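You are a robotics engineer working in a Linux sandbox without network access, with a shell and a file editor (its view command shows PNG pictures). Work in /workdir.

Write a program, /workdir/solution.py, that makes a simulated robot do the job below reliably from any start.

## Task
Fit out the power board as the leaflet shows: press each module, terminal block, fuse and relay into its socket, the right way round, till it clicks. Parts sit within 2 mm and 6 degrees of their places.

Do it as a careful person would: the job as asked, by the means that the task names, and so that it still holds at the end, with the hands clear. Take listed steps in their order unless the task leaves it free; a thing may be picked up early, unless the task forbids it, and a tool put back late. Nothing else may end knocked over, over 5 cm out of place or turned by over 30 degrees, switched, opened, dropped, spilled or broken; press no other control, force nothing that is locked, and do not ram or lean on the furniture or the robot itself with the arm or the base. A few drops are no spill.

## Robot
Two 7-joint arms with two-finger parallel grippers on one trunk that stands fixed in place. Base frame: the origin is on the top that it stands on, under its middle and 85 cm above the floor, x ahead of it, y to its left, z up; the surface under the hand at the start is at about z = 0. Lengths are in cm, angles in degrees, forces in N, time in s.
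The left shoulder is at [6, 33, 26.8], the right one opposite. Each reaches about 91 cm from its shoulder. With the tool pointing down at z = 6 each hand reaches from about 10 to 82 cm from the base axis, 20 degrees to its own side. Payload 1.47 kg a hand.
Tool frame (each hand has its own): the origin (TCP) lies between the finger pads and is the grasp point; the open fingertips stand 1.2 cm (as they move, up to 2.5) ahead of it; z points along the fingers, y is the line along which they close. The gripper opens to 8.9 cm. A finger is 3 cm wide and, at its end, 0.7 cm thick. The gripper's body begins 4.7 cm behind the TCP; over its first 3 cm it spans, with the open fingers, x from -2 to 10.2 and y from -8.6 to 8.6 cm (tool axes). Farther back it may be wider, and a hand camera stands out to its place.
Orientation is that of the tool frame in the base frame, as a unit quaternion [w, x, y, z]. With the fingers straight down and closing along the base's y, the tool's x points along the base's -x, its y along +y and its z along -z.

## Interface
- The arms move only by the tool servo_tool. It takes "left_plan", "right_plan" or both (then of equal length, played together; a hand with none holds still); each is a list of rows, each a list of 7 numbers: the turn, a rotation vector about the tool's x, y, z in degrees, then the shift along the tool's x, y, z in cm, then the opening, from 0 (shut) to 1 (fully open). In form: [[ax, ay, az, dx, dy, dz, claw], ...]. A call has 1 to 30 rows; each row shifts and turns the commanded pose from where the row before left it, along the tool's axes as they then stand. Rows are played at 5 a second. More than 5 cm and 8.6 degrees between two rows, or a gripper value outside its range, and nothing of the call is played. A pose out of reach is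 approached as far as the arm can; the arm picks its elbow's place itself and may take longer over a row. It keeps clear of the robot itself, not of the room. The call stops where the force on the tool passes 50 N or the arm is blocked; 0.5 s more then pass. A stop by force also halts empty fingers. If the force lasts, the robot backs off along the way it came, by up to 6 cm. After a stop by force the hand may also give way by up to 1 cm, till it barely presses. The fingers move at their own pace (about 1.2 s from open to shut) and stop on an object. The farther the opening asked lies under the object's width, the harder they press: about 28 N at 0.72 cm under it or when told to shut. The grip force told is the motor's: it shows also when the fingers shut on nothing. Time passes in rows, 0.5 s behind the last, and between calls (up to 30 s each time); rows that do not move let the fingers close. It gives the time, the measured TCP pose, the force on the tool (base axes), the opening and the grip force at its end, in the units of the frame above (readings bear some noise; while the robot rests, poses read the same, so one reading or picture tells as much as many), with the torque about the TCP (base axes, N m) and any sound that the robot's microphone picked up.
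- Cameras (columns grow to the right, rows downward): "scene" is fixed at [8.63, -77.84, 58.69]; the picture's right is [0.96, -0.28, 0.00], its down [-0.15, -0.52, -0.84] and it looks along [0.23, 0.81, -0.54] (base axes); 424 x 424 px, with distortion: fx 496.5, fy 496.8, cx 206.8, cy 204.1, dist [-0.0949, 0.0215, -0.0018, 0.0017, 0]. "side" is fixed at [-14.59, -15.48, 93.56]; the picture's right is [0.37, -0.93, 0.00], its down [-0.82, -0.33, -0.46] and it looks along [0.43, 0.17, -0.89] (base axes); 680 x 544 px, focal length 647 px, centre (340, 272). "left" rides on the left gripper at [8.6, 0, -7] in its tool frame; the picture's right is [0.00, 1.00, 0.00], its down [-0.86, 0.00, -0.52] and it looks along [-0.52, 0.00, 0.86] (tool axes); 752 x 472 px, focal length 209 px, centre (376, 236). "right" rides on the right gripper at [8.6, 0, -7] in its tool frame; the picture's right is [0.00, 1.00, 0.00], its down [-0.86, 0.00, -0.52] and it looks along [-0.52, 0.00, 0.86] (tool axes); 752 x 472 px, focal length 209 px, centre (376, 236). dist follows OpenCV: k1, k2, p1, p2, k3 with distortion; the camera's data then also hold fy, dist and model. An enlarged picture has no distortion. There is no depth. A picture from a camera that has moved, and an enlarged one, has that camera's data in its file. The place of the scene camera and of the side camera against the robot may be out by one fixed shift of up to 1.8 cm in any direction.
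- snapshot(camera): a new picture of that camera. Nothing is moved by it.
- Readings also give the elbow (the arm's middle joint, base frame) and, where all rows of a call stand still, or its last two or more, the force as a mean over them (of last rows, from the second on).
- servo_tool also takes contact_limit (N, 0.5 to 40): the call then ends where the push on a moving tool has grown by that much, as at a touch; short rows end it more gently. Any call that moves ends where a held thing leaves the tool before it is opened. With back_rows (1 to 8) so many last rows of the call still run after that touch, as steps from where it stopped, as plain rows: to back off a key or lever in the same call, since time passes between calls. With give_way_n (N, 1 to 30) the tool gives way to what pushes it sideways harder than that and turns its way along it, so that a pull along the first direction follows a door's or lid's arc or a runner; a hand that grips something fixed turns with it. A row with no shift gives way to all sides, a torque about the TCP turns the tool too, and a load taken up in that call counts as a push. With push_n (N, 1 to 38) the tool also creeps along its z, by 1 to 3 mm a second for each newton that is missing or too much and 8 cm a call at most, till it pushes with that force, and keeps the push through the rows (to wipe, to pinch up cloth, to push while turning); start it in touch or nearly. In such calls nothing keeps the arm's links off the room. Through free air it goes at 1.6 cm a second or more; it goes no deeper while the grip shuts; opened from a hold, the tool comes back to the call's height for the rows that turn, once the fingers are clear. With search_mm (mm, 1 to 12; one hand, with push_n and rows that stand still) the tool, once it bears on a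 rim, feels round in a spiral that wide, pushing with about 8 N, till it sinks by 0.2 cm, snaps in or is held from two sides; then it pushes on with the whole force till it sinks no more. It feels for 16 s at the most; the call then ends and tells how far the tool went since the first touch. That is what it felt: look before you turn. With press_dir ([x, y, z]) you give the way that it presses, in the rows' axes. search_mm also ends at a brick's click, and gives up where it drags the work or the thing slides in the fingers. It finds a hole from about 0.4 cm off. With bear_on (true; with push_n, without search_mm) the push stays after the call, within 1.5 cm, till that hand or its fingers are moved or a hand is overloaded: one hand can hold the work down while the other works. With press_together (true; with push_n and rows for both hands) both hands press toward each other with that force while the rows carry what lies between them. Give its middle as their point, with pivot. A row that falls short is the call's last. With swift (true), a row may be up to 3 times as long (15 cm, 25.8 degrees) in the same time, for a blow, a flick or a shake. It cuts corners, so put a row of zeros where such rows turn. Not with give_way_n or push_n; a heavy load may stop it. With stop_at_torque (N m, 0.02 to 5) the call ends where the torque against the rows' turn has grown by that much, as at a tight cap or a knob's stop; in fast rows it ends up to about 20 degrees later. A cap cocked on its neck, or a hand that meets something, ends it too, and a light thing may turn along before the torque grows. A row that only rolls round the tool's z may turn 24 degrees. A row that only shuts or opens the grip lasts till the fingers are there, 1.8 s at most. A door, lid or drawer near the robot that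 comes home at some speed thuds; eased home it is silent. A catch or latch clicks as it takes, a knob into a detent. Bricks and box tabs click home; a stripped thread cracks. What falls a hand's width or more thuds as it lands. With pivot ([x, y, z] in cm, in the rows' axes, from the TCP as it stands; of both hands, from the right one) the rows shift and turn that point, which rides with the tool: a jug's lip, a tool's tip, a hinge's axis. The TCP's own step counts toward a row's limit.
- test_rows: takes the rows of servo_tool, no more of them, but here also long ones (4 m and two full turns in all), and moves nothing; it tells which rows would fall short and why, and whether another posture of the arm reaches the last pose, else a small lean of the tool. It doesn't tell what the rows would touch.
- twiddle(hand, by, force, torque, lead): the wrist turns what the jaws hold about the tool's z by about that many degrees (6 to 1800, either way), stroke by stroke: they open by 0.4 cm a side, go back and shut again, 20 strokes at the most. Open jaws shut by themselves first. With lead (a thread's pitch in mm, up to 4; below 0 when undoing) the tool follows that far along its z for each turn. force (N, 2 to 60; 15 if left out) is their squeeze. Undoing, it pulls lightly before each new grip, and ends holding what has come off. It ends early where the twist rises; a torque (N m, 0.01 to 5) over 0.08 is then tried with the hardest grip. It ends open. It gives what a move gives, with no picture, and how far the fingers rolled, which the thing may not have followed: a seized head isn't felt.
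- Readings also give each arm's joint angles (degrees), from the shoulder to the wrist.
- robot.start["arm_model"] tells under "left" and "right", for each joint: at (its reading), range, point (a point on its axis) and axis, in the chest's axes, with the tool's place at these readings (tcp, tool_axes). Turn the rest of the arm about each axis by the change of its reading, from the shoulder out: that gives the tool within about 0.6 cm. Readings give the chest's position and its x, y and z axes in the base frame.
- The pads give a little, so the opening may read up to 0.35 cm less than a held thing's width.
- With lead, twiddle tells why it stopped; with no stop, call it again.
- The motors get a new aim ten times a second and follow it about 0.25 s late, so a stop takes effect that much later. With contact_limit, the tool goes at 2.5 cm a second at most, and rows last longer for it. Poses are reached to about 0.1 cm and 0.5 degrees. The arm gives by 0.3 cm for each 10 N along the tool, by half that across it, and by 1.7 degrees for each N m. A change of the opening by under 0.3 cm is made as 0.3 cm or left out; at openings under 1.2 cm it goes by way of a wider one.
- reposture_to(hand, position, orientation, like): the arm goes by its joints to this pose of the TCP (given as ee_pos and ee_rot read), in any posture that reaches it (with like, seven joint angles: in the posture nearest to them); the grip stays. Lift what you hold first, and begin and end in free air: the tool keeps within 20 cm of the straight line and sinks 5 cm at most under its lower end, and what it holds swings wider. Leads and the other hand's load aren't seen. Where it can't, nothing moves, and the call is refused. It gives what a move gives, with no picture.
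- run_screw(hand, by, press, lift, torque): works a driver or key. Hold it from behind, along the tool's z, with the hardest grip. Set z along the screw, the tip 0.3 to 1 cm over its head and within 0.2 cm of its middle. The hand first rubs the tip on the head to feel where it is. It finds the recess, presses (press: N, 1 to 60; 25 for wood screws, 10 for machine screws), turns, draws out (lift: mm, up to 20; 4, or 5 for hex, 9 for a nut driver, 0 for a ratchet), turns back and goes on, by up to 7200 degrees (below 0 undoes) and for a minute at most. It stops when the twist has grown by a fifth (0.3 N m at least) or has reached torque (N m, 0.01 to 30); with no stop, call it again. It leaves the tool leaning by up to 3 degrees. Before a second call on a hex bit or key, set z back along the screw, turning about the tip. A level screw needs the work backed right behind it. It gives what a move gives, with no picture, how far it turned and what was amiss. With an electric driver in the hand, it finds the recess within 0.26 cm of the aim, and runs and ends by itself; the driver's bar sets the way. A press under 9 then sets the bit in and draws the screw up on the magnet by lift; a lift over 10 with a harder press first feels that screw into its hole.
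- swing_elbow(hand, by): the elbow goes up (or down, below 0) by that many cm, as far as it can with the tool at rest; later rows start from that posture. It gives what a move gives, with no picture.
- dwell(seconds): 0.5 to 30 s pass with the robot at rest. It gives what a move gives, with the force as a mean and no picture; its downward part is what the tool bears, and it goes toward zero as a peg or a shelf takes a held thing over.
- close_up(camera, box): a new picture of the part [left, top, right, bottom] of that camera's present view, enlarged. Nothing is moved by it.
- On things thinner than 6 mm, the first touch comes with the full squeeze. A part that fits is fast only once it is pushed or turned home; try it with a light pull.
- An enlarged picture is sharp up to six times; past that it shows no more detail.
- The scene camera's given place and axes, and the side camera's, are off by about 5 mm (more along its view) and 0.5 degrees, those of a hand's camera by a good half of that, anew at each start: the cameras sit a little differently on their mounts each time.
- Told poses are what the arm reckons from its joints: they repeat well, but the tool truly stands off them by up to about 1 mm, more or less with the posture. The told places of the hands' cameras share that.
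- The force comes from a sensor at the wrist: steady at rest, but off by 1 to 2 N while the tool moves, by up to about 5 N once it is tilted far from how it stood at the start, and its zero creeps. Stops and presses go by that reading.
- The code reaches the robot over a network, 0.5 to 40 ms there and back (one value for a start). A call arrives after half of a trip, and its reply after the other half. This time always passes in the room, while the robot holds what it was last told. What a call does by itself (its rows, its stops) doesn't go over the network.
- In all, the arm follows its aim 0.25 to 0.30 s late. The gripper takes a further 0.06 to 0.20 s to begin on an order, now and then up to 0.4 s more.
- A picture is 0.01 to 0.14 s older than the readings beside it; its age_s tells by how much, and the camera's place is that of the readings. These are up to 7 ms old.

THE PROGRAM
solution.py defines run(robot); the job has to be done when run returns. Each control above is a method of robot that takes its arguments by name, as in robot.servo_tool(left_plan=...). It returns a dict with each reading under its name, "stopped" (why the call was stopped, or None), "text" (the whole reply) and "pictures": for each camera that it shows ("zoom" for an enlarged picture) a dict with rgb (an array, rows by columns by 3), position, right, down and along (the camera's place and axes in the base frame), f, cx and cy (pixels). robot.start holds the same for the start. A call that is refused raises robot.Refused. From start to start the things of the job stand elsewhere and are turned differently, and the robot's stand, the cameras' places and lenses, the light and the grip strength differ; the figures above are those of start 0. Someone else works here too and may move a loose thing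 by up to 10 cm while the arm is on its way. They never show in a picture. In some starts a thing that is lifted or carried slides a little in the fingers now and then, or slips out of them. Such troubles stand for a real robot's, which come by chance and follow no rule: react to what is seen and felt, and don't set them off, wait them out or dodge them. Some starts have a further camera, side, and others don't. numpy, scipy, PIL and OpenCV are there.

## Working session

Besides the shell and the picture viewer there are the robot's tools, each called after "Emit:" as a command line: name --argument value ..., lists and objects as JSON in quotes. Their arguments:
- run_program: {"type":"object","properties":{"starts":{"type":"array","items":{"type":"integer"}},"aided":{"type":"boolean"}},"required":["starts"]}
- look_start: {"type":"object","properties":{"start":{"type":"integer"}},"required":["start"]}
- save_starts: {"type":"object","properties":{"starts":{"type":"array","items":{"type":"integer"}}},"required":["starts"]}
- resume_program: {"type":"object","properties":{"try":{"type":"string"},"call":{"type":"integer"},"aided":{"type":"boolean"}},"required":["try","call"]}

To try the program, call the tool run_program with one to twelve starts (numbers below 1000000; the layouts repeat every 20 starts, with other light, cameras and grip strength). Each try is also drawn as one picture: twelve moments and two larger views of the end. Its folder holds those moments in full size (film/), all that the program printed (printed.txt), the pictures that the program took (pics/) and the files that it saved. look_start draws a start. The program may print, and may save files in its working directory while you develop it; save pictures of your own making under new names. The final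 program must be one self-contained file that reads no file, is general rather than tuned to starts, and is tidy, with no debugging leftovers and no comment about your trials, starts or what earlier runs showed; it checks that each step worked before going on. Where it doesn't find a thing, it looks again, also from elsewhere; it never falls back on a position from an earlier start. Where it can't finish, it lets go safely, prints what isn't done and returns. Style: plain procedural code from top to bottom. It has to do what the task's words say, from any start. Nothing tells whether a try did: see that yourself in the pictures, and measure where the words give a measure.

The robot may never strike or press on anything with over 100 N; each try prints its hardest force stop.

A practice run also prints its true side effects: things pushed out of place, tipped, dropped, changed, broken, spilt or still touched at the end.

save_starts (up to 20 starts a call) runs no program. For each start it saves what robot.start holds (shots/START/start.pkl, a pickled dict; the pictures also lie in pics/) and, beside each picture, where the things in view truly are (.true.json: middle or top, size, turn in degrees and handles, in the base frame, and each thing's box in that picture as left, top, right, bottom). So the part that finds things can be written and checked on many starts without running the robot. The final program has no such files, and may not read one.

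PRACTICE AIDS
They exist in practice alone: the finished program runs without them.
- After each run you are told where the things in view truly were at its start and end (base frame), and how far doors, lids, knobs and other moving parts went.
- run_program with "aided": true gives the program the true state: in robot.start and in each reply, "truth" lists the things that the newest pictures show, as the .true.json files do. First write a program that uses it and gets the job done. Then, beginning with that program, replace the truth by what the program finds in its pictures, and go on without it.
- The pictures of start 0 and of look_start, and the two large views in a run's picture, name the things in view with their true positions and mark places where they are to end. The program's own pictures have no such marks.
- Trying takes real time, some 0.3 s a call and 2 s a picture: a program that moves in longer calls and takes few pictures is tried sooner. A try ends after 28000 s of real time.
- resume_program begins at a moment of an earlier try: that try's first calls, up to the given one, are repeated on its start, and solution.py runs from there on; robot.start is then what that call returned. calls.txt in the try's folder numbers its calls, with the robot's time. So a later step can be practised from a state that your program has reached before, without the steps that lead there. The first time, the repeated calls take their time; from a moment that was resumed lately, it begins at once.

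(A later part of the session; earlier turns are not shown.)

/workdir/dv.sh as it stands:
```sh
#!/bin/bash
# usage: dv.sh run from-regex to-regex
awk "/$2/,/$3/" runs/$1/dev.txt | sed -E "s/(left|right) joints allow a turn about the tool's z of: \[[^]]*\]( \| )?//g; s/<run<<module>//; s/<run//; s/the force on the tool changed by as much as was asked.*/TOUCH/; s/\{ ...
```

```bash
cd /workdir && cat src/b_models2.py && ./dv.sh 034_start128 "^#151 " "^#330 " 150 | grep -vE "pose_in|route|press<" | head -120; python3 dev/hist.py 034_start128 'controller' 'power board' | head -50
```

```text
# The board's frame: origin in the middle of its top face, x toward the relays, y toward the red fuse.
# A part's frame: origin in the middle of the face that comes to rest on its socket, axes as the board's once fitted.
RELAY_SEATS = [(3.4, 6.6, 1.3), (3.4, 1.6, 1.3)]
FUSE_SEATS = {"red": (-0.8, 7.0, 0.9), "blue": (-0.8, 3.8, 0.9), "yellow": (-0.8, 0.6, 0.9)}
TERMINAL_SEATS = {2: (-4.4, 5.6, 0.8), 4: (-4.4, -1.2, 0.8)}
DRIVER_SEAT, CONTROLLER_SEAT = (3.2, -3.0, 0.85), (1.4, -7.2, 0.85)


def board_blocks():
    """The board with its sockets and the colour marks beside them."""
    blocks = [block(5.89, 9.19, (-0.16, 0), "pcb green"),
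              block(about(-0.6, 0.3), about(-3.4, 0.39), (0, 0.12), "black")]
    for x, y, top in RELAY_SEATS:
        blocks += [block(about(x, 1.49), about(y, 1.49), (0, top), "black"),
                   block((x - 1.458, x - 1.268), about(y, 1.31), (top, top + 0.003), "white"),
                   block((x - 1.5, x - 1.49), about(y, 1.31), (0.76, 1.19), "white")]
    for colour, (x, y, top) in FUSE_SEATS.items():
        blocks += [block(about(x, 0.445), about(y, 1.09), (0, top - 0.01), "black"),
                   block((x - 1.157, x - 0.543), about(y, 1.105), (0, 0.004), colour)]
    for poles, (x, y, top) in TERMINAL_SEATS.items():
        blocks += [block(about(x, 0.57), about(y, 0.254 * poles + 0.17), (0, top), "green"),
                   block(about(x, 0.373), about(y, 0.254 * poles - 0.026), (top, top + 0.003), "hole")]
    for (x, y, top), length, row in ((DRIVER_SEAT, 1.1, 0.635), (CONTROLLER_SEAT, 1.99, 0.762)):
        blocks += [block(about(x, length), about(y + row, 0.21), (0, top), "yellow"),
                   block(about(x, length), about(y - row, 0.21), (0, top), "black")]
    return blocks


def pin_rows(count, row):
    """The yellow and the black strip of pins under a module."""
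    blocks = []
    for y, paint in ((row, "yellow"), (-row, "black")):
        blocks.append(block(0.127 * count, about(y, 0.125), (0, 0.25), paint))
        blocks += [block(about(0.254 * (k - (count - 1) / 2), 0.032), about(y, 0.032), (-0.6, 0), "gold")
                   for k in range(count)]
    return blocks


def controller_blocks():
    return [block(2.07, 0.905, (0.25, 0.41), "blue"), block(1.91, (0.625, 0.906), (0.41, 0.414), "yellow"),
            block((1.265, 2.15), 0.38, (0.41, 0.79), "metal", 0.05),
            block(about(-0.3, 0.36), 0.36, (0.41, 0.525), "black")] + pin_rows(15, 0.762)


def driver_blocks():
    return [block(1.185, 0.785, (0.25, 0.41), "purple"), block(1.025, (0.5, 0.786), (0.41, 0.414), "yellow"),
            block(0.455, 0.45, (0.5, 1.4), "metal"),
            block(about(-0.85, 0.14), 0.14, (0.41, 0.53), "metal", edges=False)] + pin_rows(8, 0.635)


def terminal_blocks(poles):
    half = 0.254 * poles
    blocks = [block(0.75, half + 0.06, (0, 1.2), "green", 0.05), block(0.355, half - 0.045, (-0.69, 0), "green"),
              block(0.275, half - 0.125, (-0.8, -0.69), "green")]
    for y in 0.508 * np.arange(poles) + 0.254 - half:
        blocks += [block((-0.753, -0.75), about(y, 0.17), (0.3, 0.8), "black"),
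                   block(about(-0.3, 0.17), about(y, 0.17), (1.2, 1.21), "metal", edges=False),
                   block(about(-0.3, 0.035), about(y, 0.16), (1.21, 1.215), "black")]
    return blocks


def fuse_blocks(colour):
    blocks = [block(0.2, 0.915, (0, 1.04), colour, 0.03), block(0.253, 0.948, (1.04, 1.235), colour, 0.03),
              block(0.16, 0.28, (1.235, 1.238), "print", edges=False)]
    for side in (1, -1):
        blocks += [block(0.04, (side * 0.2, side * 0.73), (-0.65, 0), "metal"),
                   block(0.08, about(side * 0.68, 0.09), (1.235, 1.238), "metal")]
    return blocks


def relay_blocks():
    return [block(1.39, 1.39, (0, 2.49), "black", 0.1), block((-1.27, -0.79), 1.215, (2.49, 2.493), "white"),
            block((-1.393, -1.39), 1.215, (0.19, 0.67), "white"),
            block((-0.35, 0.65), 1.05, (2.49, 2.492), "print", edges=False),
            block(about(0.85, 0.04), 0.325, (-1.1, 0), "gold"), block(about(-0.9, 0.325), 0.04, (-1.1, 0), "gold"),
            block(0.325, about(0.9, 0.04), (-1.1, 0), "gold"), block(0.325, about(-0.9, 0.04), (-1.1, 0), "gold")]


def describe(name, blocks, paint, handles, cut, top, overlap=0.0):
    """All that is known beforehand about one kind of part.

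    handles are the boxes by which it can be gripped, each with the axis that the fingers close along. When it passes
    from hand to hand, the second hand gets what is above the height cut. top is the height at which it is pressed
    from above. overlap is how far the fingertips can reach down beside its socket. A score of sure in one picture
    leaves little doubt.
    """
    model = build_model(blocks)
    low, high = model.low.min(0), model.high.max(0)
    corners = np.array([[(b.low, b.high)[side][axis] for axis, side in enumerate(sides)]
                        for b in blocks for sides in itertools.product((0, 1), repeat=3)])
    hull, middle, body = ConvexHull(corners), (low + high) / 2, (model.low[0] + model.high[0]) / 2
    normals, offsets = hull.equations[:, :3], hull.equations[:, 3]
    radius = np.linalg.norm(corners - middle, axis=1).max()
    feet = body - normals * (normals @ body + offsets)[:, None]
    return Record(name=name, blocks=blocks, model=model, solids=solids_of(blocks), paint=paint, templates=None,
                  middle=middle, body=body, pins=-low[2], corners=corners[hull.vertices], radius=radius,
                  rests_on=normals[(feet @ normals.T + offsets).max(1) < 1e-3], sure=max(3.0, 1.05 * radius ** 2),
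                  handles=handles, cut=cut, top=top, overlap=overlap, either_way="fuse" in name)


BOARD = build_model(board_blocks(), 0.2)
CONTROLLER = describe("controller module", controller_blocks(), "blue",
                      [(1, block(1.9, 0.905, (0, 0.41))), (0, block((-2.07, 2.15), 0.9, (0.25, 0.45)))],
                      cut=-0.1, top=0.525, overlap=0.18)
DRIVER = describe("driver module", driver_blocks(), "purple",
                  [(0, block(0.455, 0.45, (0.5, 1.4))), (1, block(0.455, 0.45, (0.5, 1.4))),
                   (0, block(1.185, 0.785, (0.25, 0.41))), (1, block(1.0, 0.785, (0.2, 0.41)))], cut=0.82, top=1.4)
TERMINALS = {poles: describe(f"{size} terminal block", terminal_blocks(poles), "green",
                             [(axis, terminal_blocks(poles)[0]) for axis in (0, 1)], cut=0.6, top=1.21)
             for poles, size in ((4, "large"), (2, "small"))}
FUSES = {colour: describe(f"{colour} blade fuse", fuse_blocks(colour), colour,
                          [(0, block(0.25, 0.93, (0, 1.235))), (1, block(0.22, 0.93, (0, 1.235)))], cut=0.78, top=1.235)
         for colour in FUSE_SEATS}
RELAY = describe("plug-in relay", relay_blocks(), "black",
                 [(axis, relay_blocks()[0]) for axis in (0, 1)], cut=1.3, top=2.49)
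KINDS = [CONTROLLER, DRIVER, *TERMINALS.values(), *FUSES.values(), RELAY]


def parts_list():
    """What goes where, in the leaflet's order."""
    places = [(CONTROLLER, CONTROLLER_SEAT), (DRIVER, DRIVER_SEAT)]
    places += [(TERMINALS[poles], TERMINAL_SEATS[poles]) for poles in TERMINALS]
    places += [(FUSES[colour], seat) for colour, seat in FUSE_SEATS.items()] + [(RELAY, seat) for seat in RELAY_SEATS]
    return [Record(kind=kind, seat=shift(*seat), fitted=False, shifted=False) for kind, seat in places]


#151 t183.8 swing<travel<visit r [ 30.56 -17.61 26.64] q [ 56 -34 -22 138 -7 80 -140] 
#155 t190.1 swing<travel<visit r [ 30.59 -32.83 26.63] q [ 48 -50 -34 142 -22 90 -152] 
#159 t197.5 swing<travel<park r [ 32.19 -44.88 28.53] q [ 28 -45 -37 136 -24 88 -77] 
#160 t199.7 swing<travel<park r [ 27.53 -57.83 30.42] q [ 8 -41 -41 129 -26 86 -1] 
#161 t203.6 swing<travel<visit l [23.61 7.9 26.96] q [ 67 -30 -14 137 0 78 -124] 
#165 t208.5 swing<travel<visit l [30.58 26.91 26.93] q [ 49 -44 -27 141 -14 87 -148] 
#169 t217.4 swing<travel<park l [27.56 57.98 30.43] q [ 8 -40 -41 129 -25 86 -2] 
#170 t220.1 swing<travel<visit r [ 37.89 -28.51 30.23] q [ 36 -33 -23 132 -10 80 -61] 
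#171 t222.8 swing<travel<visit r [20.65 -2.84 26.76] q [ 67 -24 -7 134 5 75 -120] 
#175 t228.1 swing<travel<visit r [38.06 1.29 12.24] q [ 60 8 -14 126 3 46 -135] 
#178 t232.4 swing<travel<visit r [34.7 -1.35 21. ] q [ 46 -9 0 130 5 56 -12] 
#179 t235.3 swing<travel<visit r [34.49 -8.13 13.1 ] q [ 49 -10 -10 145 5 44 95] 
PLAN plan_direct left ax1 w1.81/3.0 f0.81 tip [ 0.45 0. -0.08] z [ 0. 0. -1.] cost -23.6 0.6s
#182 t239.7 swing<travel<park r [ 30.65 -26.63 19.86] q [ 29 -48 -18 159 -8 65 63] 
#183 t242.5 swing<travel<park r [ 27.59 -57.88 30.44] q [ 8 -41 -41 129 -26 86 -1] 
#184 t243.4 set_fingers<approach<pick_up l [27.58 57.95 30.41] F [-0.2 0.1 0.2] w 3.0 g 0.0 
#185 t245.2 swing<travel<visit l [28.31 25.02 24.72] q [ 21 -46 11 151 -8 79 -28] 
#186 t247.4 swing<travel<visit l [ 28.49 -10.21 13.17] q [ 36 10 30 124 -16 46 -104] 
 track track<close_in v [49] sup 0.49 d(tool) [-0.03 -0.06 -0.02] [0. 0. 0.]
#189 t251.4 close_in<pick_up<fit_once l cl6 [ 29.2 -10.28 7.45] F [-0.1 0.1 0. ] w 3.0 g 0.1 
 track track<close_in v [49, 50] sup 0.39 d(tool) [ 0.01 0. -0. ] [0. 0. 0.]
#192 t253.4 close_in<pick_up<fit_once l cl6 [ 29.2 -10.31 7.04] F [-0.2 0.1 0.1] w 3.0 g 0.0 
#193 t255.0 slide_over<grasp<pick_up l cl3 [ 29.39 -10.34 5.74] F [-0.2 0.3 0.1] w 3.0 g 0.0 
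#194 t256.3 set_fingers<grasp<pick_up l [ 29.4 -10.29 5.73] F [0.1 0.3 0.4] w 1.84 g 28.4 
#195 t257.4 pick_up<fit_once<fit_part l [ 29.43 -10.29 6.87] F [-1.1 1.1 -2. ] w 1.84 g 27.8 
#196 t258.6 pick_up<fit_once<fit_part l [ 28.53 -10.33 13.21] F [ 0. 0.3 -0.2] w 1.84 g 28.0 
 track track<seen_in_hand v [51] sup 0.33 d(tool) [ 0.02 -0.02 0.01] [-0.02 -0.28 0.12]
#199 t260.7 swing<travel<visit l [ 29.75 -10.23 11.95] q [ 32 14 31 121 -9 47 -112] 
 track track<seen_in_hand v [52] sup 0.34 d(tool) [-0.01 -0. -0.01] [ 0.04 -0.3 0.01]
 board_nearby v 53 [ 0.1 -0.23 0.19] [ 0.02 -0. 0.43]
#203 t264.3 put_in<fit_once<fit_part l cl5 [ 29.86 -10.42 7.46] F [-0.1 0.3 -0.1] w 1.8 g 28.1 
 track track<seen_in_hand v [54] sup 0.37 d(tool) [ 0.01 -0. 0. ] [-0.02 0.43 -0.09]
 board_nearby v 55 [ 0.02 -0.13 0.13] [ 0.02 -0. -0.4 ]
#207 t266.8 try_socket<try_socket<put_in l cl4 [ 29.86 -10.35 6.73] F [-0.3 0.3 0.6] w 1.8 g 27.9 stopped in row 2 (left hand): TOUCH
SETBACK try_socket<try_socket<put_in the left hand did not get where it was sent: stopped in row 2 (left hand): TOUCH
#209 t271.4 back_off<recover<recover l cl12 [ 29.89 -10.32 12.03] F [-0.1 0.4 -0.2] w 1.8 g 27.7 
#210 t273.7 swing<travel<visit l [ 30.28 -19. 11.54] q [ 47 28 20 100 -11 54 -108] 
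#211 t276.9 set_down_here<put_down<recover l cl4 [ 30.26 -18.92 4.69] F [-0.2 0.4 -0.2] w 1.8 g 27.7 
#212 t279.6 set_down_here<put_down<recover l cl2 [ 30.26 -18.95 4.09] F [-0.2 0.4 0.4] w 1.8 g 27.3 stopped in row 11 (left hand): TOUCH
#213 t280.7 set_fingers<release<open_and_leave l [ 30.26 -18.95 4.08] F [-0.2 0.3 -0.1] w 3.04 g 0.0 
#214 t284.4 open_and_leave<set_down_here<put_down l cl10 [ 30.26 -18.91 12.11] F [0. 0.2 0.1] w 3.04 g 0.0 
#215 t286.6 swing<travel<park l [27.48 20.47 19.3 ] q [ 42 -46 -1 161 -15 66 -36] 
#216 t288.9 swing<travel<park l [27.63 57.83 30.46] q [ 8 -41 -41 129 -26 86 -2] 
#217 t292.0 swing<travel<visit r [27.9 -5.86 27.92] q [ 65 -25 -12 132 -5 73 -124] 
 FOUND BOARD [27.89 -3.2 2.12] [ 0. 0. -0.55]
#221 t294.4 swing<travel<visit r [ 26.62 -10.01 26.66] q [ 58 -29 -11 136 0 77 -132] 
#225 t302.6 swing<travel<visit r [31.66 -6.97 18.31] q [ 42 -12 8 137 -8 61 -2] 
#226 t305.9 swing<travel<visit r [32.16 -3.25 8.69] q [ 37 4 17 138 -18 46 128] 
#229 t309.2 swing<travel<visit r [ 33.32 -14.52 11.31] q [ 30 -14 2 152 7 45 56] 
PLAN plan_direct left ax1 w1.81/3.0 f0.82 tip [ 0. 0. -0.08] z [ 0. 0. -1.] cost -23.2 0.6s
#232 t313.4 swing<travel<park r [ 36.25 -32.05 19.93] q [ 16 -36 -11 154 -13 59 28] 
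#233 t314.7 swing<travel<park r [ 27.55 -57.98 30.43] q [ 8 -41 -41 129 -26 86 -1] 
#234 t316.2 set_fingers<approach<pick_up l [27.49 57.92 30.43] F [-0.1 0.5 0.1] w 3.04 g 0.0 
#235 t317.9 swing<travel<visit l [29.45 31.58 29.08] q [ 23 -59 -8 152 -15 81 43] 
#236 t320.4 swing<travel<visit l [ 29.79 -19.01 11.43] q [ 68 26 -3 101 1 53 65] 
 track track<close_in v [62] sup 0.53 d(tool) [-0.03 -0.02 -0.03] [0. 0. 0.]
#239 t324.4 close_in<pick_up<fit_once l cl6 [ 29.81 -19. 5.79] F [0. 0.3 0. ] w 3.04 g 0.1 
 track track<close_in v [62, 63] sup 0.49 d(tool) [ 0. 0.02 -0. ] [0. 0. 0.]
#242 t326.4 close_in<pick_up<fit_once l cl6 [ 29.78 -19. 5.34] F [-0.1 0.6 0.1] w 3.04 g 0.0 
#243 t327.9 slide_over<grasp<pick_up l cl3 [ 29.8 -19.03 4.02] F [-0.2 0.3 -0.1] w 3.04 g 0.1 
#244 t329.2 set_fingers<grasp<pick_up l [ 29.8 -19.04 4.03] F [-0.2 0.5 0. ] w 1.84 g 28.2 
#245 t330.4 pick_up<fit_once<fit_part l [ 29.75 -18.99 5.22] F [ 0. 0.5 -0.2] w 1.84 g 27.8 
#246 t331.5 pick_up<fit_once<fit_part l [ 29.75 -18.96 11.5 ] F [-0.1 0.6 -0.3] w 1.84 g 28.0 
 track track<seen_in_hand v [64] sup 0.41 d(tool) [-0.03 -0.02 -0.03] [-0.11 -0.46 -0.03]
#249 t333.9 swing<travel<visit l [ 29.21 -10.38 11.86] q [ 69 12 -7 121 1 47 61] 
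 track track<seen_in_hand v [65] sup 0.33 d(tool) [ 0.01 -0. 0. ] [-0. -0.24 -0.1 ]
 board_nearby v 66 [-0.17 0.05 0.16] [ 0.03 0.01 -0.1 ]
#253 t337.5 put_in<fit_once<fit_part l cl5 [ 29.04 -10.31 7.33] F [-0.2 0. 0. ] w 1.84 g 27.3 
 track track<seen_in_hand v [67] sup 0.36 d(tool) [-0.01 -0. -0.01] [-0.06 -0.61 -0.08]
 board_nearby v 68 [-0.19 0.1 0.13] [ 0.03 0.01 -0.08]
#257 t340.0 try_socket<try_socket<put_in l cl4 [ 29.02 -10.37 6.61] F [0. 0.3 1.2] w 1.8 g 27.6 stopped in row 2 (left hand): TOUCH
SETBACK try_socket<try_socket<put_in the left hand did not get where it was sent: stopped in row 2 (left hand): TOUCH
#259 t344.7 back_off<recover<recover l cl12 [ 28.99 -10.32 12.02] F [-0.1 0.4 -0.4] w 1.8 g 27.8 
#260 t347.0 swing<travel<visit l [ 29.68 -19.05 11.42] q [ 70 26 -4 101 1 52 64] 
#261 t350.2 set_down_here<put_down<recover l cl4 [ 29.7 -19.07 4.83] F [-0.1 0.5 -0.2] w 1.8 g 27.7 
#262 t353.2 set_down_here<put_down<recover l cl2 [ 29.73 -19.06 4.02] F [-0.1 0.5 0.2] w 1.8 g 27.8 stopped in row 12 (left hand): TOUCH
#263 t354.3 set_fingers<release<open_and_leave l [ 29.73 -19.06 4.02] F [-0.2 0.5 0. ] w 3.04 g 0.0 
#264 t358.0 open_and_leave<set_down_here<put_down l cl10 [ 29.6 -19.09 12.01] F [ 0.2 0.4 -0.2] w 3.04 g 0.1 
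#265 t360.3 swing<travel<park l [30.02 26.69 30.5 ] q [ 31 -52 -4 146 -14 82 51] 
#266 t362.8 swing<travel<park l [27.55 57.81 30.42] q [ 8 -41 -41 129 -26 86 -1] 
#267 t366.0 swing<travel<visit r [27.92 -5.87 27.97] q [ 65 -26 -12 132 -5 73 -124] 
 FOUND BOARD [27.88 -3.13 2.12] [ 0. 0. -0.52]
#271 t368.5 swing<travel<visit r [ 30.66 -18.86 26.55] q [ 58 -36 -24 139 -9 81 -140] 
#275 t377.5 swing<travel<visit r [ 31.8 -18.14 19.49] q [ 53 -28 -24 146 -7 68 -54] 
#276 t379.9 swing<travel<visit r [ 31.62 -19.1 12.4 ] q [ 49 -21 -24 154 -5 54 31] 
#279 t383.9 swing<travel<visit r [ 34.68 -15.45 11.81] q [ 48 -16 -15 152 -13 44 -76] 
PLAN plan_direct left ax0 w4.22/5.4 f0.75 tip [ 0.04 0. -0.24] z [ 0. 0. -1.] cost -21.1 0.5s
#282 t387.9 swing<travel<park r [ 34.28 -22.97 17.26] q [ 38 -36 -17 158 -16 53 -69] 
#283 t389.9 swing<travel<park r [ 27.51 -57.9 30.44] q [ 8 -41 -41 129 -26 86 -1] 
#284 t391.1 set_fingers<approach<pick_up l [27.54 57.84 30.41] F [ 0. 0.5 -0.2] w 5.44 g 0.0 
#285 t393.7 swing<travel<visit l [25.19 23.68 25.61] q [ 30 -56 14 156 -10 81 0] 
#286 t396.0 swing<travel<visit l [ 29.87 -19.08 11.17] q [ 61 27 5 101 -3 53 -24] 
 track track<close_in v [75] sup 0.43 d(tool) [ 0. -0.05 -0.02] [0. 0. 0.]
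#289 t400.0 close_in<pick_up<fit_once l cl6 [ 29.89 -19.04 5.64] F [0. 0.6 0. ] w 5.44 g 0.0 
 track track<close_in v [75, 76] sup 0.37 d(tool) [ 0.03 -0. -0.05] [0. 0. 0.]
#292 t402.0 close_in<pick_up<fit_once l cl6 [ 29.9 -19.1 5.27] F [0.2 0.3 0.1] w 5.44 g 0.2 
#293 t403.7 slide_over<grasp<pick_up l cl3 [ 29.87 -19.05 3.71] F [ 0.2 0.5 -0.1] w 5.44 g 0.0 
#294 t405.1 set_fingers<grasp<pick_up l [ 29.88 -19.03 3.76] F [ 0.4 0.6 -0.2] w 4.16 g 27.6 
#295 t406.4 pick_up<fit_once<fit_part l [ 29.86 -19.07 5.01] F [ 0.3 0.7 -0.2] w 4.16 g 28.0 
#296 t407.5 pick_up<fit_once<fit_part l [ 29.85 -19. 11.25] F [ 0.1 0.9 -0.5] w 4.16 g 27.6 
 track track<seen_in_hand v [77] sup 0.31 d(tool) [ 0.01 -0.04 -0.01] [-0.07 -0.32 0.1 ]
#299 t410.6 swing<travel<visit l [ 29.17 -10.37 11.62] q [ 56 12 6 122 -2 46 -28] 
 track track<seen_in_hand v [78] sup 0.30 d(tool) [-0. -0.01 0. ] [-0.06 -0.09 0. ]
 board_nearby v 79 [0.08 0.24 0.07] [ 0.01 0. -0.07]
#303 t414.3 put_in<fit_once<fit_part l cl5 [ 29.28 -10.06 7.02] F [ 0.1 0.7 -0.1] w 4.16 g 28.2 
 track track<seen_in_hand v [80] sup 0.31 d(tool) [ 0. -0.01 -0.01] [ 0.13 -0.19 -0.09]
SETBACK board_nearby<put_in<fit_once the power board is not where it was
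#308 t420.9 back_off<recover<recover l cl12 [ 29.23 -10.09 11.98] F [ 0.1 0.7 -0.2] w 4.16 g 28.3 
#309 t423.3 swing<travel<visit l [ 28.7 -18.97 11.16] q [ 55 26 13 103 -7 52 -20] 
#310 t426.5 set_down_here<put_down<recover l cl4 [ 28.7 -18.93 4.46] F [-0.1 0.6 -0.2] w 4.16 g 27.5 
#311 t429.4 set_down_here<put_down<recover l cl2 [ 28.72 -18.96 3.77] F [0. 0.7 0.4] w 4.16 g 28.1 stopped in row 12 (left hand): TOUCH
#312 t430.3 set_fingers<release<open_and_leave l [ 28.72 -18.95 3.76] F [0.1 0.7 0. ] w 5.44 g 0.1 
#313 t434.1 open_and_leave<set_down_here<put_down l cl10 [ 28.71 -18.92 11.77] F [0.1 0.7 0. ] w 5.44 g 0.0 
#314 t436.4 swing<travel<park l [25.62 16.93 21.88] q [ 38 -49 11 158 -6 67 -8] 
#315 t438.9 swing<travel<park l [27.66 57.88 30.43] q [ 8 -40 -41 129 -26 86 -1] 
#316 t442.2 swing<travel<visit r [27.95 -5.92 27.93] q [ 65 -26 -12 133 -6 73 -124] 
 FOUND BOARD [27.88 -3.13 2.12] [ 0. 0. -0.53]
#320 t444.8 swing<travel<visit r [ 30.6 -18.86 26.64] q [ 57 -36 -24 139 -9 81 -140] 
#324 t455.0 swing<travel<visit r [ 33.85 -11.28 19.7 ] q [ 49 -19 -11 141 -4 61 -19] 
#325 t458.1 swing<travel<visit r [34.36 -5.73 10.38] q [ 42 -3 2 143 0 40 104] 
0 7 controller module ([31.2, -17.8, 1.6], 0, -96.0)
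0 7 power board ([27.8, -3.0, 2.1], 0, -90.0)
25 92 controller module ([31.2, -17.8, 9.1], 1, -96.0)
26 95 controller module ([29.2, -10.2, 9.5], 1, -90.0)
28 99 controller module ([29.2, -10.2, 4.8], 1, -90.0)
30 107 controller module ([29.4, -10.2, 3.7], 21, -90.0)
33 140 controller module ([29.2, -10.2, 3.2], 7, -90.0)
33 140 power board ([27.8, -3.1, 2.1], 0, -90.0)
51 198 controller module ([28.4, -10.3, 10.7], 7, -90.0)
51 198 power board ([27.8, -3.3, 2.5], 2, -90.0)
52 201 controller module ([29.3, -10.2, 9.5], 1, -90.0)
54 205 controller module ([29.4, -10.4, 5.0], 1, -90.0)
54 205 power board ([27.8, -3.2, 2.5], 2, -90.0)
56 219 controller module ([29.8, -19.0, 1.6], 0, -90.0)
64 248 controller module ([29.8, -19.0, 9.1], 1, -90.0)
65 251 controller module ([29.3, -10.4, 9.5], 0, -90.0)
67 255 controller module ([29.1, -10.3, 5.0], 0, -90.0)
69 269 controller module ([29.8, -19.0, 1.6], 0, -91.0)
77 298 controller module ([29.9, -19.0, 9.1], 1, -91.0)
78 301 controller module ([29.2, -10.4, 9.5], 1, -91.0)
80 305 controller module ([29.3, -10.1, 4.8], 1, -91.0)
82 318 controller module ([28.7, -19.0, 1.6], 0, -91.0)
90 347 controller module ([28.8, -18.9, 9.2], 1, -91.0)
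91 350 controller module ([29.3, -10.3, 9.5], 1, -91.0)
93 354 controller module ([29.2, -10.6, 4.9], 1, -90.0)
95 362 controller module ([29.3, -10.5, 3.7], 2, -90.0)
95 362 power board ([27.8, -3.1, 2.5], 2, -90.0)
116 432 controller module ([29.4, -10.4, 11.1], 2, -90.0)
117 435 controller module ([29.2, -10.2, 9.5], 1, -90.0)
119 439 controller module ([29.3, -10.0, 4.8], 1, -90.0)
121 455 controller module ([29.2, -10.0, 3.6], 2, -90.0)
122 458 controller module ([29.2, -9.9, 4.9], 2, -90.0)
124 487 controller module ([29.2, -10.0, 3.4], 2, -90.0)
128 519 controller module ([29.0, -9.7, 3.4], 2, -91.0)
128 519 power board ([27.8, -3.2, 2.5], 2, -90.0)
138 562 controller module ([29.1, -9.6, 3.4], 2, -88.0)
138 562 power board ([27.8, -3.1, 2.5], 2, -90.0)
146 591 controller module ([29.1, -9.3, 10.9], 2, -88.0)
147 594 controller module ([29.3, -10.3, 9.5], 1, -90.0)
149 598 controller module ([29.3, -10.6, 4.8], 1, -90.0)
151 612 controller module ([29.7, -19.0, 1.6], 0, -120.0)
159 648 controller module ([29.7, -34.0, 0.7], 0, -120.0)
163 671 controller module ([29.8, -34.0, 8.2], 0, -120.0)
164 674 controller module ([29.2, -10.3, 9.5], 0, -90.0)
166 678 controller module ([29.0, -10.2, 4.9], 0, -91.0)
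168 692 controller module ([29.7, -19.1, 1.6], 0, -91.0)
176 723 controller module ([29.7, -21.7, 8.9], 0, -91.0)
177 726 controller module ([29.3, -10.3, 9.5], 1, -90.0)
178 727 controller module ([29.3, -10.2, 9.5], 1, -90.0)
179 738 controller module ([29.7, -19.0, 1.6], 0, -150.0)
```

```bash
cd /workdir && cat src/j_plan.py
```

```text
# ---------------------------------------- choosing grips

LEANS = (0, 3, -3, 8, -8, 15, -15, 25, -25, 35, -35, 45, -45)


def reach_along(origins, direction, solids):
    """How far parallel rays get among the solids, which count as sharp boxes or, with no core, as balls."""
    axes, half = solids[:, :9].reshape(-1, 3, 3), solids[:, 12:15] + solids[:, 15:]
    local = (origins @ axes.transpose(1, 0, 2).reshape(3, -1)).reshape(len(origins), -1, 3)
    local -= np.einsum("nj,njk->nk", solids[:, 9:12], axes)
    slope = direction @ axes
    slope = np.where(abs(slope) < 1e-9, 1e-9, slope)
    a, b = (-half - local) / slope, (half - local) / slope
    near, far = np.minimum(a, b).max(-1), np.maximum(a, b).min(-1)
    for k in np.flatnonzero(~solids[:, 12:15].any(1)):
        middle = -local[:, k] @ slope[k]
        squared = solids[k, 15] ** 2 - (local[:, k] ** 2).sum(1) + middle ** 2
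        half_chord = np.sign(squared) * np.sqrt(abs(squared))
        near[:, k], far[:, k] = middle - half_chord, middle + half_chord
    return np.where((near <= far) & (far > 0), near, np.inf).min(1)


def grips_along(handle, frame, obstacles, play):
    """The best grips on a handle with the tool turned as frame, each as deep as the obstacles allow."""
    low, high = np.array(handle.low), np.array(handle.high)
    closing = abs(frame[:3, 1]) > 0.5
    width = (high - low)[closing][0]
    spans = [[0.0] if shut else np.linspace(-0.5, 0.5, 17)[1::2] * size for shut, size in zip(closing, high - low)]
    face = np.array(list(itertools.product(*spans))) @ frame[:3, :3]
    frame = pose(frame[:3, :3], (low + high) / 2)
    xs = np.arange(-90, 91) * 0.05

    def room(lanes, half_width):
        starts = np.array(list(itertools.product(xs, np.outer([1, -1], width / 2 + lanes).ravel(), [-6.0])))
        depths = reach_along(carry(frame, starts), frame[:3, 2], obstacles).reshape(len(xs), -1).min(1) - 6
        return minimum_filter1d(depths, 2 * half_width + 1)

    limit = np.minimum(room(np.linspace(0.05, play + 0.82, 6), 32),
                       room(np.linspace(play + 1, play + 1.5, 3), 20) + 0.55)
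    tips = np.minimum(limit, min(face[:, 2].max() + 0.5, face[:, 2].min() + 2.0))
    inside = np.minimum(tips[:, None] - 0.1 - face[:, 2], 1.5 - abs(face[:, 0] - xs[:, None]))
    hold = np.clip(inside / 0.4, 0, 1).mean(1) * np.prod((high - low)[~closing])
    firmness = hold / (hold + 0.12) - 0.01 * abs(xs) - 0.05 * (play < 0.5)
    best = [k for k in np.argsort(-firmness) if firmness[k] > 0.07]
    best = best[:1] + [k for k in best if abs(k - best[0]) > 10][:1]
    return [Record(pose=frame @ shift(xs[k], 0, tips[k] - fingertip(width)), width=width,
                   opening=max(width + 2 * play, 1.3), firmness=firmness[k]) for k in best]


def close_to(point, solids):
    """The solids that matter to fingers at a point."""
    return solids[[gaps(np.array([[*point, 0]]), solid[None], 9)[0] < 7 for solid in solids]]


def grips_on(kind, toward, obstacles, leans):
    """Grips that come from about the direction toward; all in the part's frame."""
    obstacles, found = close_to(kind.middle, np.concatenate([obstacles, kind.solids])), []
    for (axis, handle), lean in itertools.product(kind.handles, leans):
        closing = np.eye(3)[axis]
        if abs(toward @ closing) < 0.7:
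            ahead = unit(toward - toward @ closing * closing)
            frame = pose(np.array([np.cross(closing, ahead), closing, ahead]).T) @ turn(y=lean)
            for play in (0.6, 0.25):
                found += grips_along(handle, frame, obstacles, play)
    found += [Record(**{**vars(grip), "pose": grip.pose @ turn(z=180)}) for grip in found]
    return sorted(found, key=lambda grip: -grip.firmness + 0.1 * (1 - grip.pose[:3, 2] @ toward))


def others_than(cell, thing):
    """The other loose parts. Of what looks like parts, only as many count as are still to be fitted."""
    others = []
    for paint in PAINTS:
        likely = sorted((other for other in cell.loose if other.kind.paint == paint),
                        key=lambda other: -rank(cell, other))
        count = sum(wanted(cell, kind) for kind in KINDS if kind.paint == paint)
        others += [other for other in likely[:count]
                   if other is not thing and rank(cell, other) > 0.7 * other.kind.sure]
    return others


def solids_around(cell, thing):
    """Everything on the bench but thing."""
    loose = [placed(other.pose, other.kind.solids) for other in others_than(cell, thing)]
    return np.concatenate([fixed_solids(cell)] + loose)


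def finger_obstacles(cell, thing):
    """What the fingers have to keep out of around a loose part, in the part's frame."""
    solids = np.concatenate([solids_around(cell, thing), cell.berth])
    return placed(inverse(thing.pose), close_to(middle_of(thing), solids))


def backed_off(T):
    """The place on the tool's line of approach where it is clear of all that lies on the bench."""
    return T @ shift(z=-7.5 / max(-T[2, 2], 0.6))


def cost_at(cell, arm, T, opening, solids):
    """How awkward it is for an arm to bring its hand in to T, and the posture that it does it in."""
    shape, limits = hand_shape(round(opening, 1)), np.concatenate([solids, cell.stand, arm.other.at_rest])
    postures = postures_for(arm, T)
    postures = postures[awkwardness(arm, postures) < 9]
    if not len(postures) or not len(postures_for(arm, backed_off(T))):
        return np.inf, None
    room = min(gaps(moved(T @ shift(z=-back), shape.body), limits).min() for back in (0, 4, 8))
    berth = min(gaps(moved(T, shape.tips), cell.berth).min(), gaps(moved(T, shape.body), cell.berth).min() - 0.4)
    if room < 0.4 or berth < -0.15 or gaps(moved(T, shape.tips), cell.stand).min() < 0.3:
        return np.inf, None
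    clearance = arm_gaps(arm, postures, limits)
    costs = awkwardness(arm, postures) + np.where(clearance > TRAVEL_GAP, 0.6 * (4 - clearance), np.inf)
    failures = sum(who is arm and np.all(np.less(apart(T, where), (3, 20))) for who, where in cell.failed)
    return costs.min() + 1.5 * max(0, 2 - room) + 4 * max(0, 0.5 - berth) + 6 * failures, postures[costs.argmin()]


def seats_of(cell, part):
    """The poses in which a part sits right: a fuse goes in either way round."""
    return [cell.board @ part.seat @ turn(z=yaw) for yaw in ((0, 180) if part.kind.either_way else (0,))]


def cost_of_fitting(cell, arm, part, grip):
    """How awkward it is for an arm to put a part in with this grip."""
    return min(cost_at(cell, arm, seat @ grip.pose, grip.opening, fixed_solids(cell))[0]
               for seat in seats_of(cell, part))


def socket_solids(cell, part):
    """What the fingers meet around a part's socket, in the part's frame."""
    return placed(inverse(cell.board @ part.seat @ shift(z=part.kind.overlap - 0.1)), fixed_solids(cell))


def tried_before(cell, T):
    """How often fingers have set out for just this place in vain, whichever hand it was and whichever way round."""
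    return sum(np.linalg.norm(T[:3, 3] - where[:3, 3]) < 0.7 and abs((T * where)[:3, 1:3].sum(0)).min() > 0.97
               for _, where in cell.failed)


def pickups(cell, thing, grips, count):
    """The handiest ways for either arm to take these grips on a loose part, the best first."""
    solids, found = solids_around(cell, thing), []
    for grip in sorted(grips[:900], key=lambda grip: tried_before(cell, thing.pose @ grip.pose)):
        T = thing.pose @ grip.pose
        if len(found) < count and T[2, 2] < -0.6:
            for arm in cell.arms:
                cost, posture = cost_at(cell, arm, T, grip.opening, solids)
                if cost < np.inf:
                    cost += 4 * (1 + T[2, 2]) - 30 * grip.firmness + 8 * tried_before(cell, T)
                    found.append(Record(arm=arm, grip=grip, posture=posture, cost=cost, taking=None))
    return sorted(found, key=lambda pickup: pickup.cost)


def plan_direct(cell, part, thing):
    """One hand takes the part so that it can also put it in."""
    obstacles = np.concatenate([finger_obstacles(cell, thing), socket_solids(cell, part)])
    grips = grips_on(part.kind, np.array([0, 0, -1.0]), obstacles, (0, 10, -10, 20, -20, 30, -30))
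    for grip in grips:
        grip.firmness -= 1.5 * (1 + grip.pose[2, 2])
    firm = sorted([grip for grip in grips if grip.firmness > 0.25], key=lambda grip: -grip.firmness)
    options = pickups(cell, thing, firm, 16)
    for option in options:
        option.cost += cost_of_fitting(cell, option.arm, part, option.grip)
    return min((option for option in options if option.cost < np.inf), key=lambda option: option.cost, default=None)


def taking_grips(cell, part):
    """The grips with which the second hand takes a part over."""
    below = solids_of([block(9, 9, (-9, part.kind.cut))])
    grips = grips_on(part.kind, np.array([0, 0, -1.0]), np.concatenate([socket_solids(cell, part), below]), (0,))
    return [grip for grip in grips if grip.firmness > max(0.4, grips[0].firmness - 0.2)
            and abs(grip.pose[:2, 3]).max() < 0.1 and grip.opening > grip.width + 1]


def finger_space(grip, margin):
    """The room that the fingers need to come in to a grip and to close, in the part's frame."""
    tip, blocks = max(fingertip(grip.width), fingertip(grip.opening)) + margin, []
    for side, (half, thick, back) in itertools.product((1, -1), ((1.6, 0.72, 0), (0.9, 1.4, 0.65))):
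        blocks.append(block(half + margin, (side * grip.width / 2, side * (grip.opening / 2 + thick + margin)),
                            (tip - 9, tip - back)))
    return solids_of(blocks, grip.pose)


def plan_meeting(cell, giver, giving, taking):
    """Where the part is to be held so that both arms get at it, and their postures there."""
    taker, arms, grips = giver.other, (giver, giver.other), (giving, taking)
    shapes = [hand_shape(round(grip.opening, 1)) for grip in grips]
    between = [gaps(moved(grips[k].pose, shapes[k].body), placed(grips[1 - k].pose, shapes[1 - k].solids)).min()
               for k in (0, 1)]
    if min(between) < 0.4:
        return None
    across = unit(taking.pose[:3, 2] - giving.pose[:3, 2]) * giver.side
    up = -taking.pose[:3, 2] - giving.pose[:3, 2] + [1e-3, 2e-3, 0]
    up = unit(up - up @ across * across)
    level = pose(np.array([np.cross(across, up), across, up]))
    solids, options = surroundings(cell, giver, False), []
    for _ in range(450):
        place = cell.random.uniform((18, -22, 8), (40, 22, 26))
        yaw, tilt = cell.random.uniform(-50, 50), cell.random.uniform(-1, 1, 2) * (30, 45)
        T = shift(*place) @ turn(z=yaw) @ turn(*tilt) @ level
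        if min(gaps(moved(T @ grip.pose, shape.coarse), solids).min() for grip, shape in zip(grips, shapes)) > 2:
            costs = [awkwardness(arm, postures_for(arm, T @ grip.pose @ shift(z=-3))).min(initial=99)
                     for arm, grip in zip(arms, grips)]
            options.append((sum(costs) + 0.4 * place[2] + 1.5 * on_board(cell, place), T))
    for cost, T in sorted(options, key=lambda option: option[0])[:8]:
        first, _ = free_postures(giver, T @ giving.pose, solids, np.zeros(7))
        if len(first):
            first = first[awkwardness(giver, first).argmin()]
            both = np.concatenate([solids, arm_solids(giver, first, giving.opening)])
            second = [free_postures(taker, T @ taking.pose @ shift(z=-back), both, np.zeros(7))[0] for back in (0, 7)]
            if cost < 27 and all(map(len, second)):
                return Record(pose=T, cost=cost, postures=(first, second[0][awkwardness(taker, second[0]).argmin()]))
    return None


def plan_handover(cell, part, thing, least_firmness):
    """One hand takes the part by its lower half, and the other takes it from there the right way up."""
    around, down, options = finger_obstacles(cell, thing), -thing.pose[2, :3], []
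    for taking in taking_grips(cell, part):
        grips = grips_on(part.kind, down, np.concatenate([around, finger_space(taking, 0.07)]), LEANS)
        for option in pickups(cell, thing, [grip for grip in grips if grip.firmness > least_firmness], 12):
            spread = np.degrees(np.arccos(np.clip(option.grip.pose[:3, 2] @ taking.pose[:3, 2], -1, 1)))
            option.cost += cost_of_fitting(cell, option.arm.other, part, taking)
            option.cost += 0.08 * max(0, spread - 100) - 15 * taking.firmness
            option.taking = taking
            options.append(option)
    planned = []
    for option in sorted(options, key=lambda option: option.cost)[:14]:
        if option.cost < np.inf and len(planned) < 4:
            option.meeting = plan_meeting(cell, option.arm, option.grip, option.taking)
            planned += [option] if option.meeting else []
    return min(planned, key=lambda option: option.cost + option.meeting.cost, default=None)


def room_about(cell, place, solids):
    """How far from a place there is room for the fingers all round; close by, the bench also has to be level."""
    radii = np.arange(0.5, 10.1, 0.5)
    funnel = np.array([[(r * np.cos(a), r * np.sin(a), max(0.3, r - 4.7), 0) for a in np.arange(24) * np.pi / 12]
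                       for r in radii]) + [*place, 0]
    level = abs(ground(cell, funnel[..., :3].reshape(-1, 3)) - place[2]).reshape(len(radii), -1) < 0.05
    return 0.5 * np.cumprod((gaps(funnel, solids) > 0.25).all(1) & (level.all(1) | (radii > 3))).sum()


def free_spots(cell, near):
    """Level places on the bench with room for the fingers all round; the roomiest and those close to near first."""
    solids, spots = np.concatenate([solids_around(cell, None), cell.stand]), []
    places = carry(cell.site, [(x, y, 0) for x in np.arange(-14, 5.0) for y in np.arange(-34, 35.0)])
    places[:, 2] = ground(cell, places)
    elsewhere = np.linalg.norm((places - near)[:, :2], axis=1) > 4
    for place in places[(places[:, 0] > 17) & ~on_board(cell, places, 2) & elsewhere]:
        room = room_about(cell, place, solids)
        if room >= 3:
            headroom = gaps(np.array([[*place + [0, 0, 14], 0]]), solids, 11)[0]
            spots.append((np.linalg.norm(place[:2] - near[:2]) - 2.5 * headroom - 25 * np.sqrt(room), place))
    spaced = []
    for _, place in sorted(spots, key=lambda spot: spot[0]):
        spaced += [place] if all(np.linalg.norm(place - other) > 2.9 for other in spaced) else []
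    return spaced


def plan_pinch(cell, thing):
    """A way to lift a part that lies awkwardly: the fingers close level, if need be across its corners."""
    kind, around, grips = thing.kind, finger_obstacles(cell, thing), []
    flattest = thing.pose[:2, abs(thing.pose[2, :3]).argmin()]
    for yaw in arctan(flattest[1], flattest[0]) + np.arange(0, 180, 10):
        level = shift(*carry(thing.pose, kind.body)) @ turn(z=yaw)
        x, y, z = carry(inverse(level) @ thing.pose, kind.corners).T
        handle = block(0.45, (y.min(), y.max()), (z.min(), min(z.max(), 0.3)))
        askew = np.degrees(np.arccos(min(abs(level[:3, 1] @ thing.pose[:3, :3]).max(), 1)))
        for lean, play in itertools.product(LEANS, (0.6, 0.25)):
            for grip in grips_along(handle, DOWN @ turn(y=lean), placed(inverse(level) @ thing.pose, around), play):
                T, firmness = inverse(thing.pose) @ level @ grip.pose, grip.firmness - 0.006 * askew
                grips += [Record(pose=T @ turn(z=flip), width=grip.width, opening=grip.opening, firmness=firmness)
                          for flip in (0, 180) if grip.firmness > 0.2]
    return next(iter(pickups(cell, thing, sorted(grips, key=lambda grip: -grip.firmness), 16)), None)


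def in_the_way(cell, thing):
    """The nearest of the fewest neighbours without which a part could be pinched, or None."""
    distances = [(np.linalg.norm(middle_of(other) - middle_of(thing)), other) for other in others_than(cell, thing)]
    near = [other for distance, other in sorted(distances, key=lambda pair: pair[0])[:3] if distance < 12]
    for some in [some for count in (1, 2, 3) for some in itertools.combinations(near, count)]:
        rest = [other for other in cell.loose if all(other is not gone for gone in some)]
        if plan_pinch(Record(**{**vars(cell), "loose": rest}), thing):
            return some[0]
    return None


def ways_out(cell, thing):
    """Straight and free ways along the bench that bring a part farther into the open, the best first."""
    solids, middle = np.concatenate([solids_around(cell, thing), cell.stand]), middle_of(thing)
    corners = carry(thing.pose, thing.kind.corners)
    points = np.c_[(corners[:, None] + corners).reshape(-1, 3) / 2 + [0, 0, 0.1], np.zeros(len(corners) ** 2)]
    least, floor = np.minimum(gaps(points, solids), 0.15) - 0.08, ground(cell, corners).min()

    def openness(way):
        place = np.array([*(middle + way)[:2], ground(cell, (middle + way)[None])[0]])
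        above = np.array([[*place + [0, 0, height], 0] for height in (8, 14)])
        headroom = gaps(above, np.concatenate([solids, cell.berth]), 8).sum()
        return 2 * np.sqrt(room_about(cell, place, solids)) + 0.5 * headroom - 0.15 * np.linalg.norm(way)

    ways = []
    for bearing in np.radians(np.arange(0, 360, 15)):
        for way in np.outer(np.arange(0.5, 6.1, 0.5), [np.cos(bearing), np.sin(bearing), 0]):
            if (gaps(points + [*way, 0], solids) < least).any():
                break
            if round(np.linalg.norm(way), 1) in (2, 4, 6) and abs(ground(cell, corners + way) - floor).max() < 0.05:
                ways.append((openness(way), way))
    return [way for value, way in sorted(ways, key=lambda option: -option[0]) if value > openness(np.zeros(3)) + 0.5]


def touches_on(thing, way, solids):
    """Poses for the shut fingertips on a part's top that stay clear of the solids along a way, the best first."""
    own, body, tips = placed(thing.pose, thing.kind.solids), carry(thing.pose, thing.kind.body), hand_shape(0.0).tips
    steps = np.outer(np.linspace(0, 1, 7), [*way, 0])
    spots = np.array([body + [x, y, 3] for x, y in itertools.product(np.arange(-3, 4) * 0.2, repeat=2)])
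    spots[:, 2] -= reach_along(spots, np.array([0, 0, -1.0]), own)
    spots = spots[spots[:, 2] > body[2]]
    firmness = 0.52 - 0.2 * np.linalg.norm((spots - body)[:, :2], axis=1) - 0.3 * (spots[:, 2].max() - spots[:, 2])
    grips = []
    for yaw, lean in itertools.product(range(0, 360, 15), (0, 20, -20, 35, -35, 50, -50)):
        for k in np.argsort(-firmness):
            T = shift(*spots[k]) @ turn(z=yaw) @ DOWN @ turn(y=lean) @ shift(1.5 * np.sign(lean), 0, -fingertip(0))
            clear = all(gaps(moved(T, tips) + step, solids, 0.5).min() > 0.12 for step in steps)
            if clear and gaps(moved(T, tips), own).min() > -0.15:
                grips.append(Record(pose=inverse(thing.pose) @ T, width=0, opening=0,
                                    firmness=firmness[k] - 0.1 * (1 + T[2, 2])))
                break
    return sorted(grips, key=lambda grip: -grip.firmness)


def plan_drag(cell, thing):
    """A way to slide a part into the open with the shut fingertips pressed on its top."""
    solids = solids_around(cell, thing)
    for way in ways_out(cell, thing)[:8]:
        touches = touches_on(thing, way, np.concatenate([solids, cell.stand, cell.berth]))
        for option in pickups(cell, thing, touches, 16):
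            if cost_at(cell, option.arm, shift(*way) @ thing.pose @ option.grip.pose, 0, solids)[0] < np.inf:
                option.way = way
                return option
    return None
```

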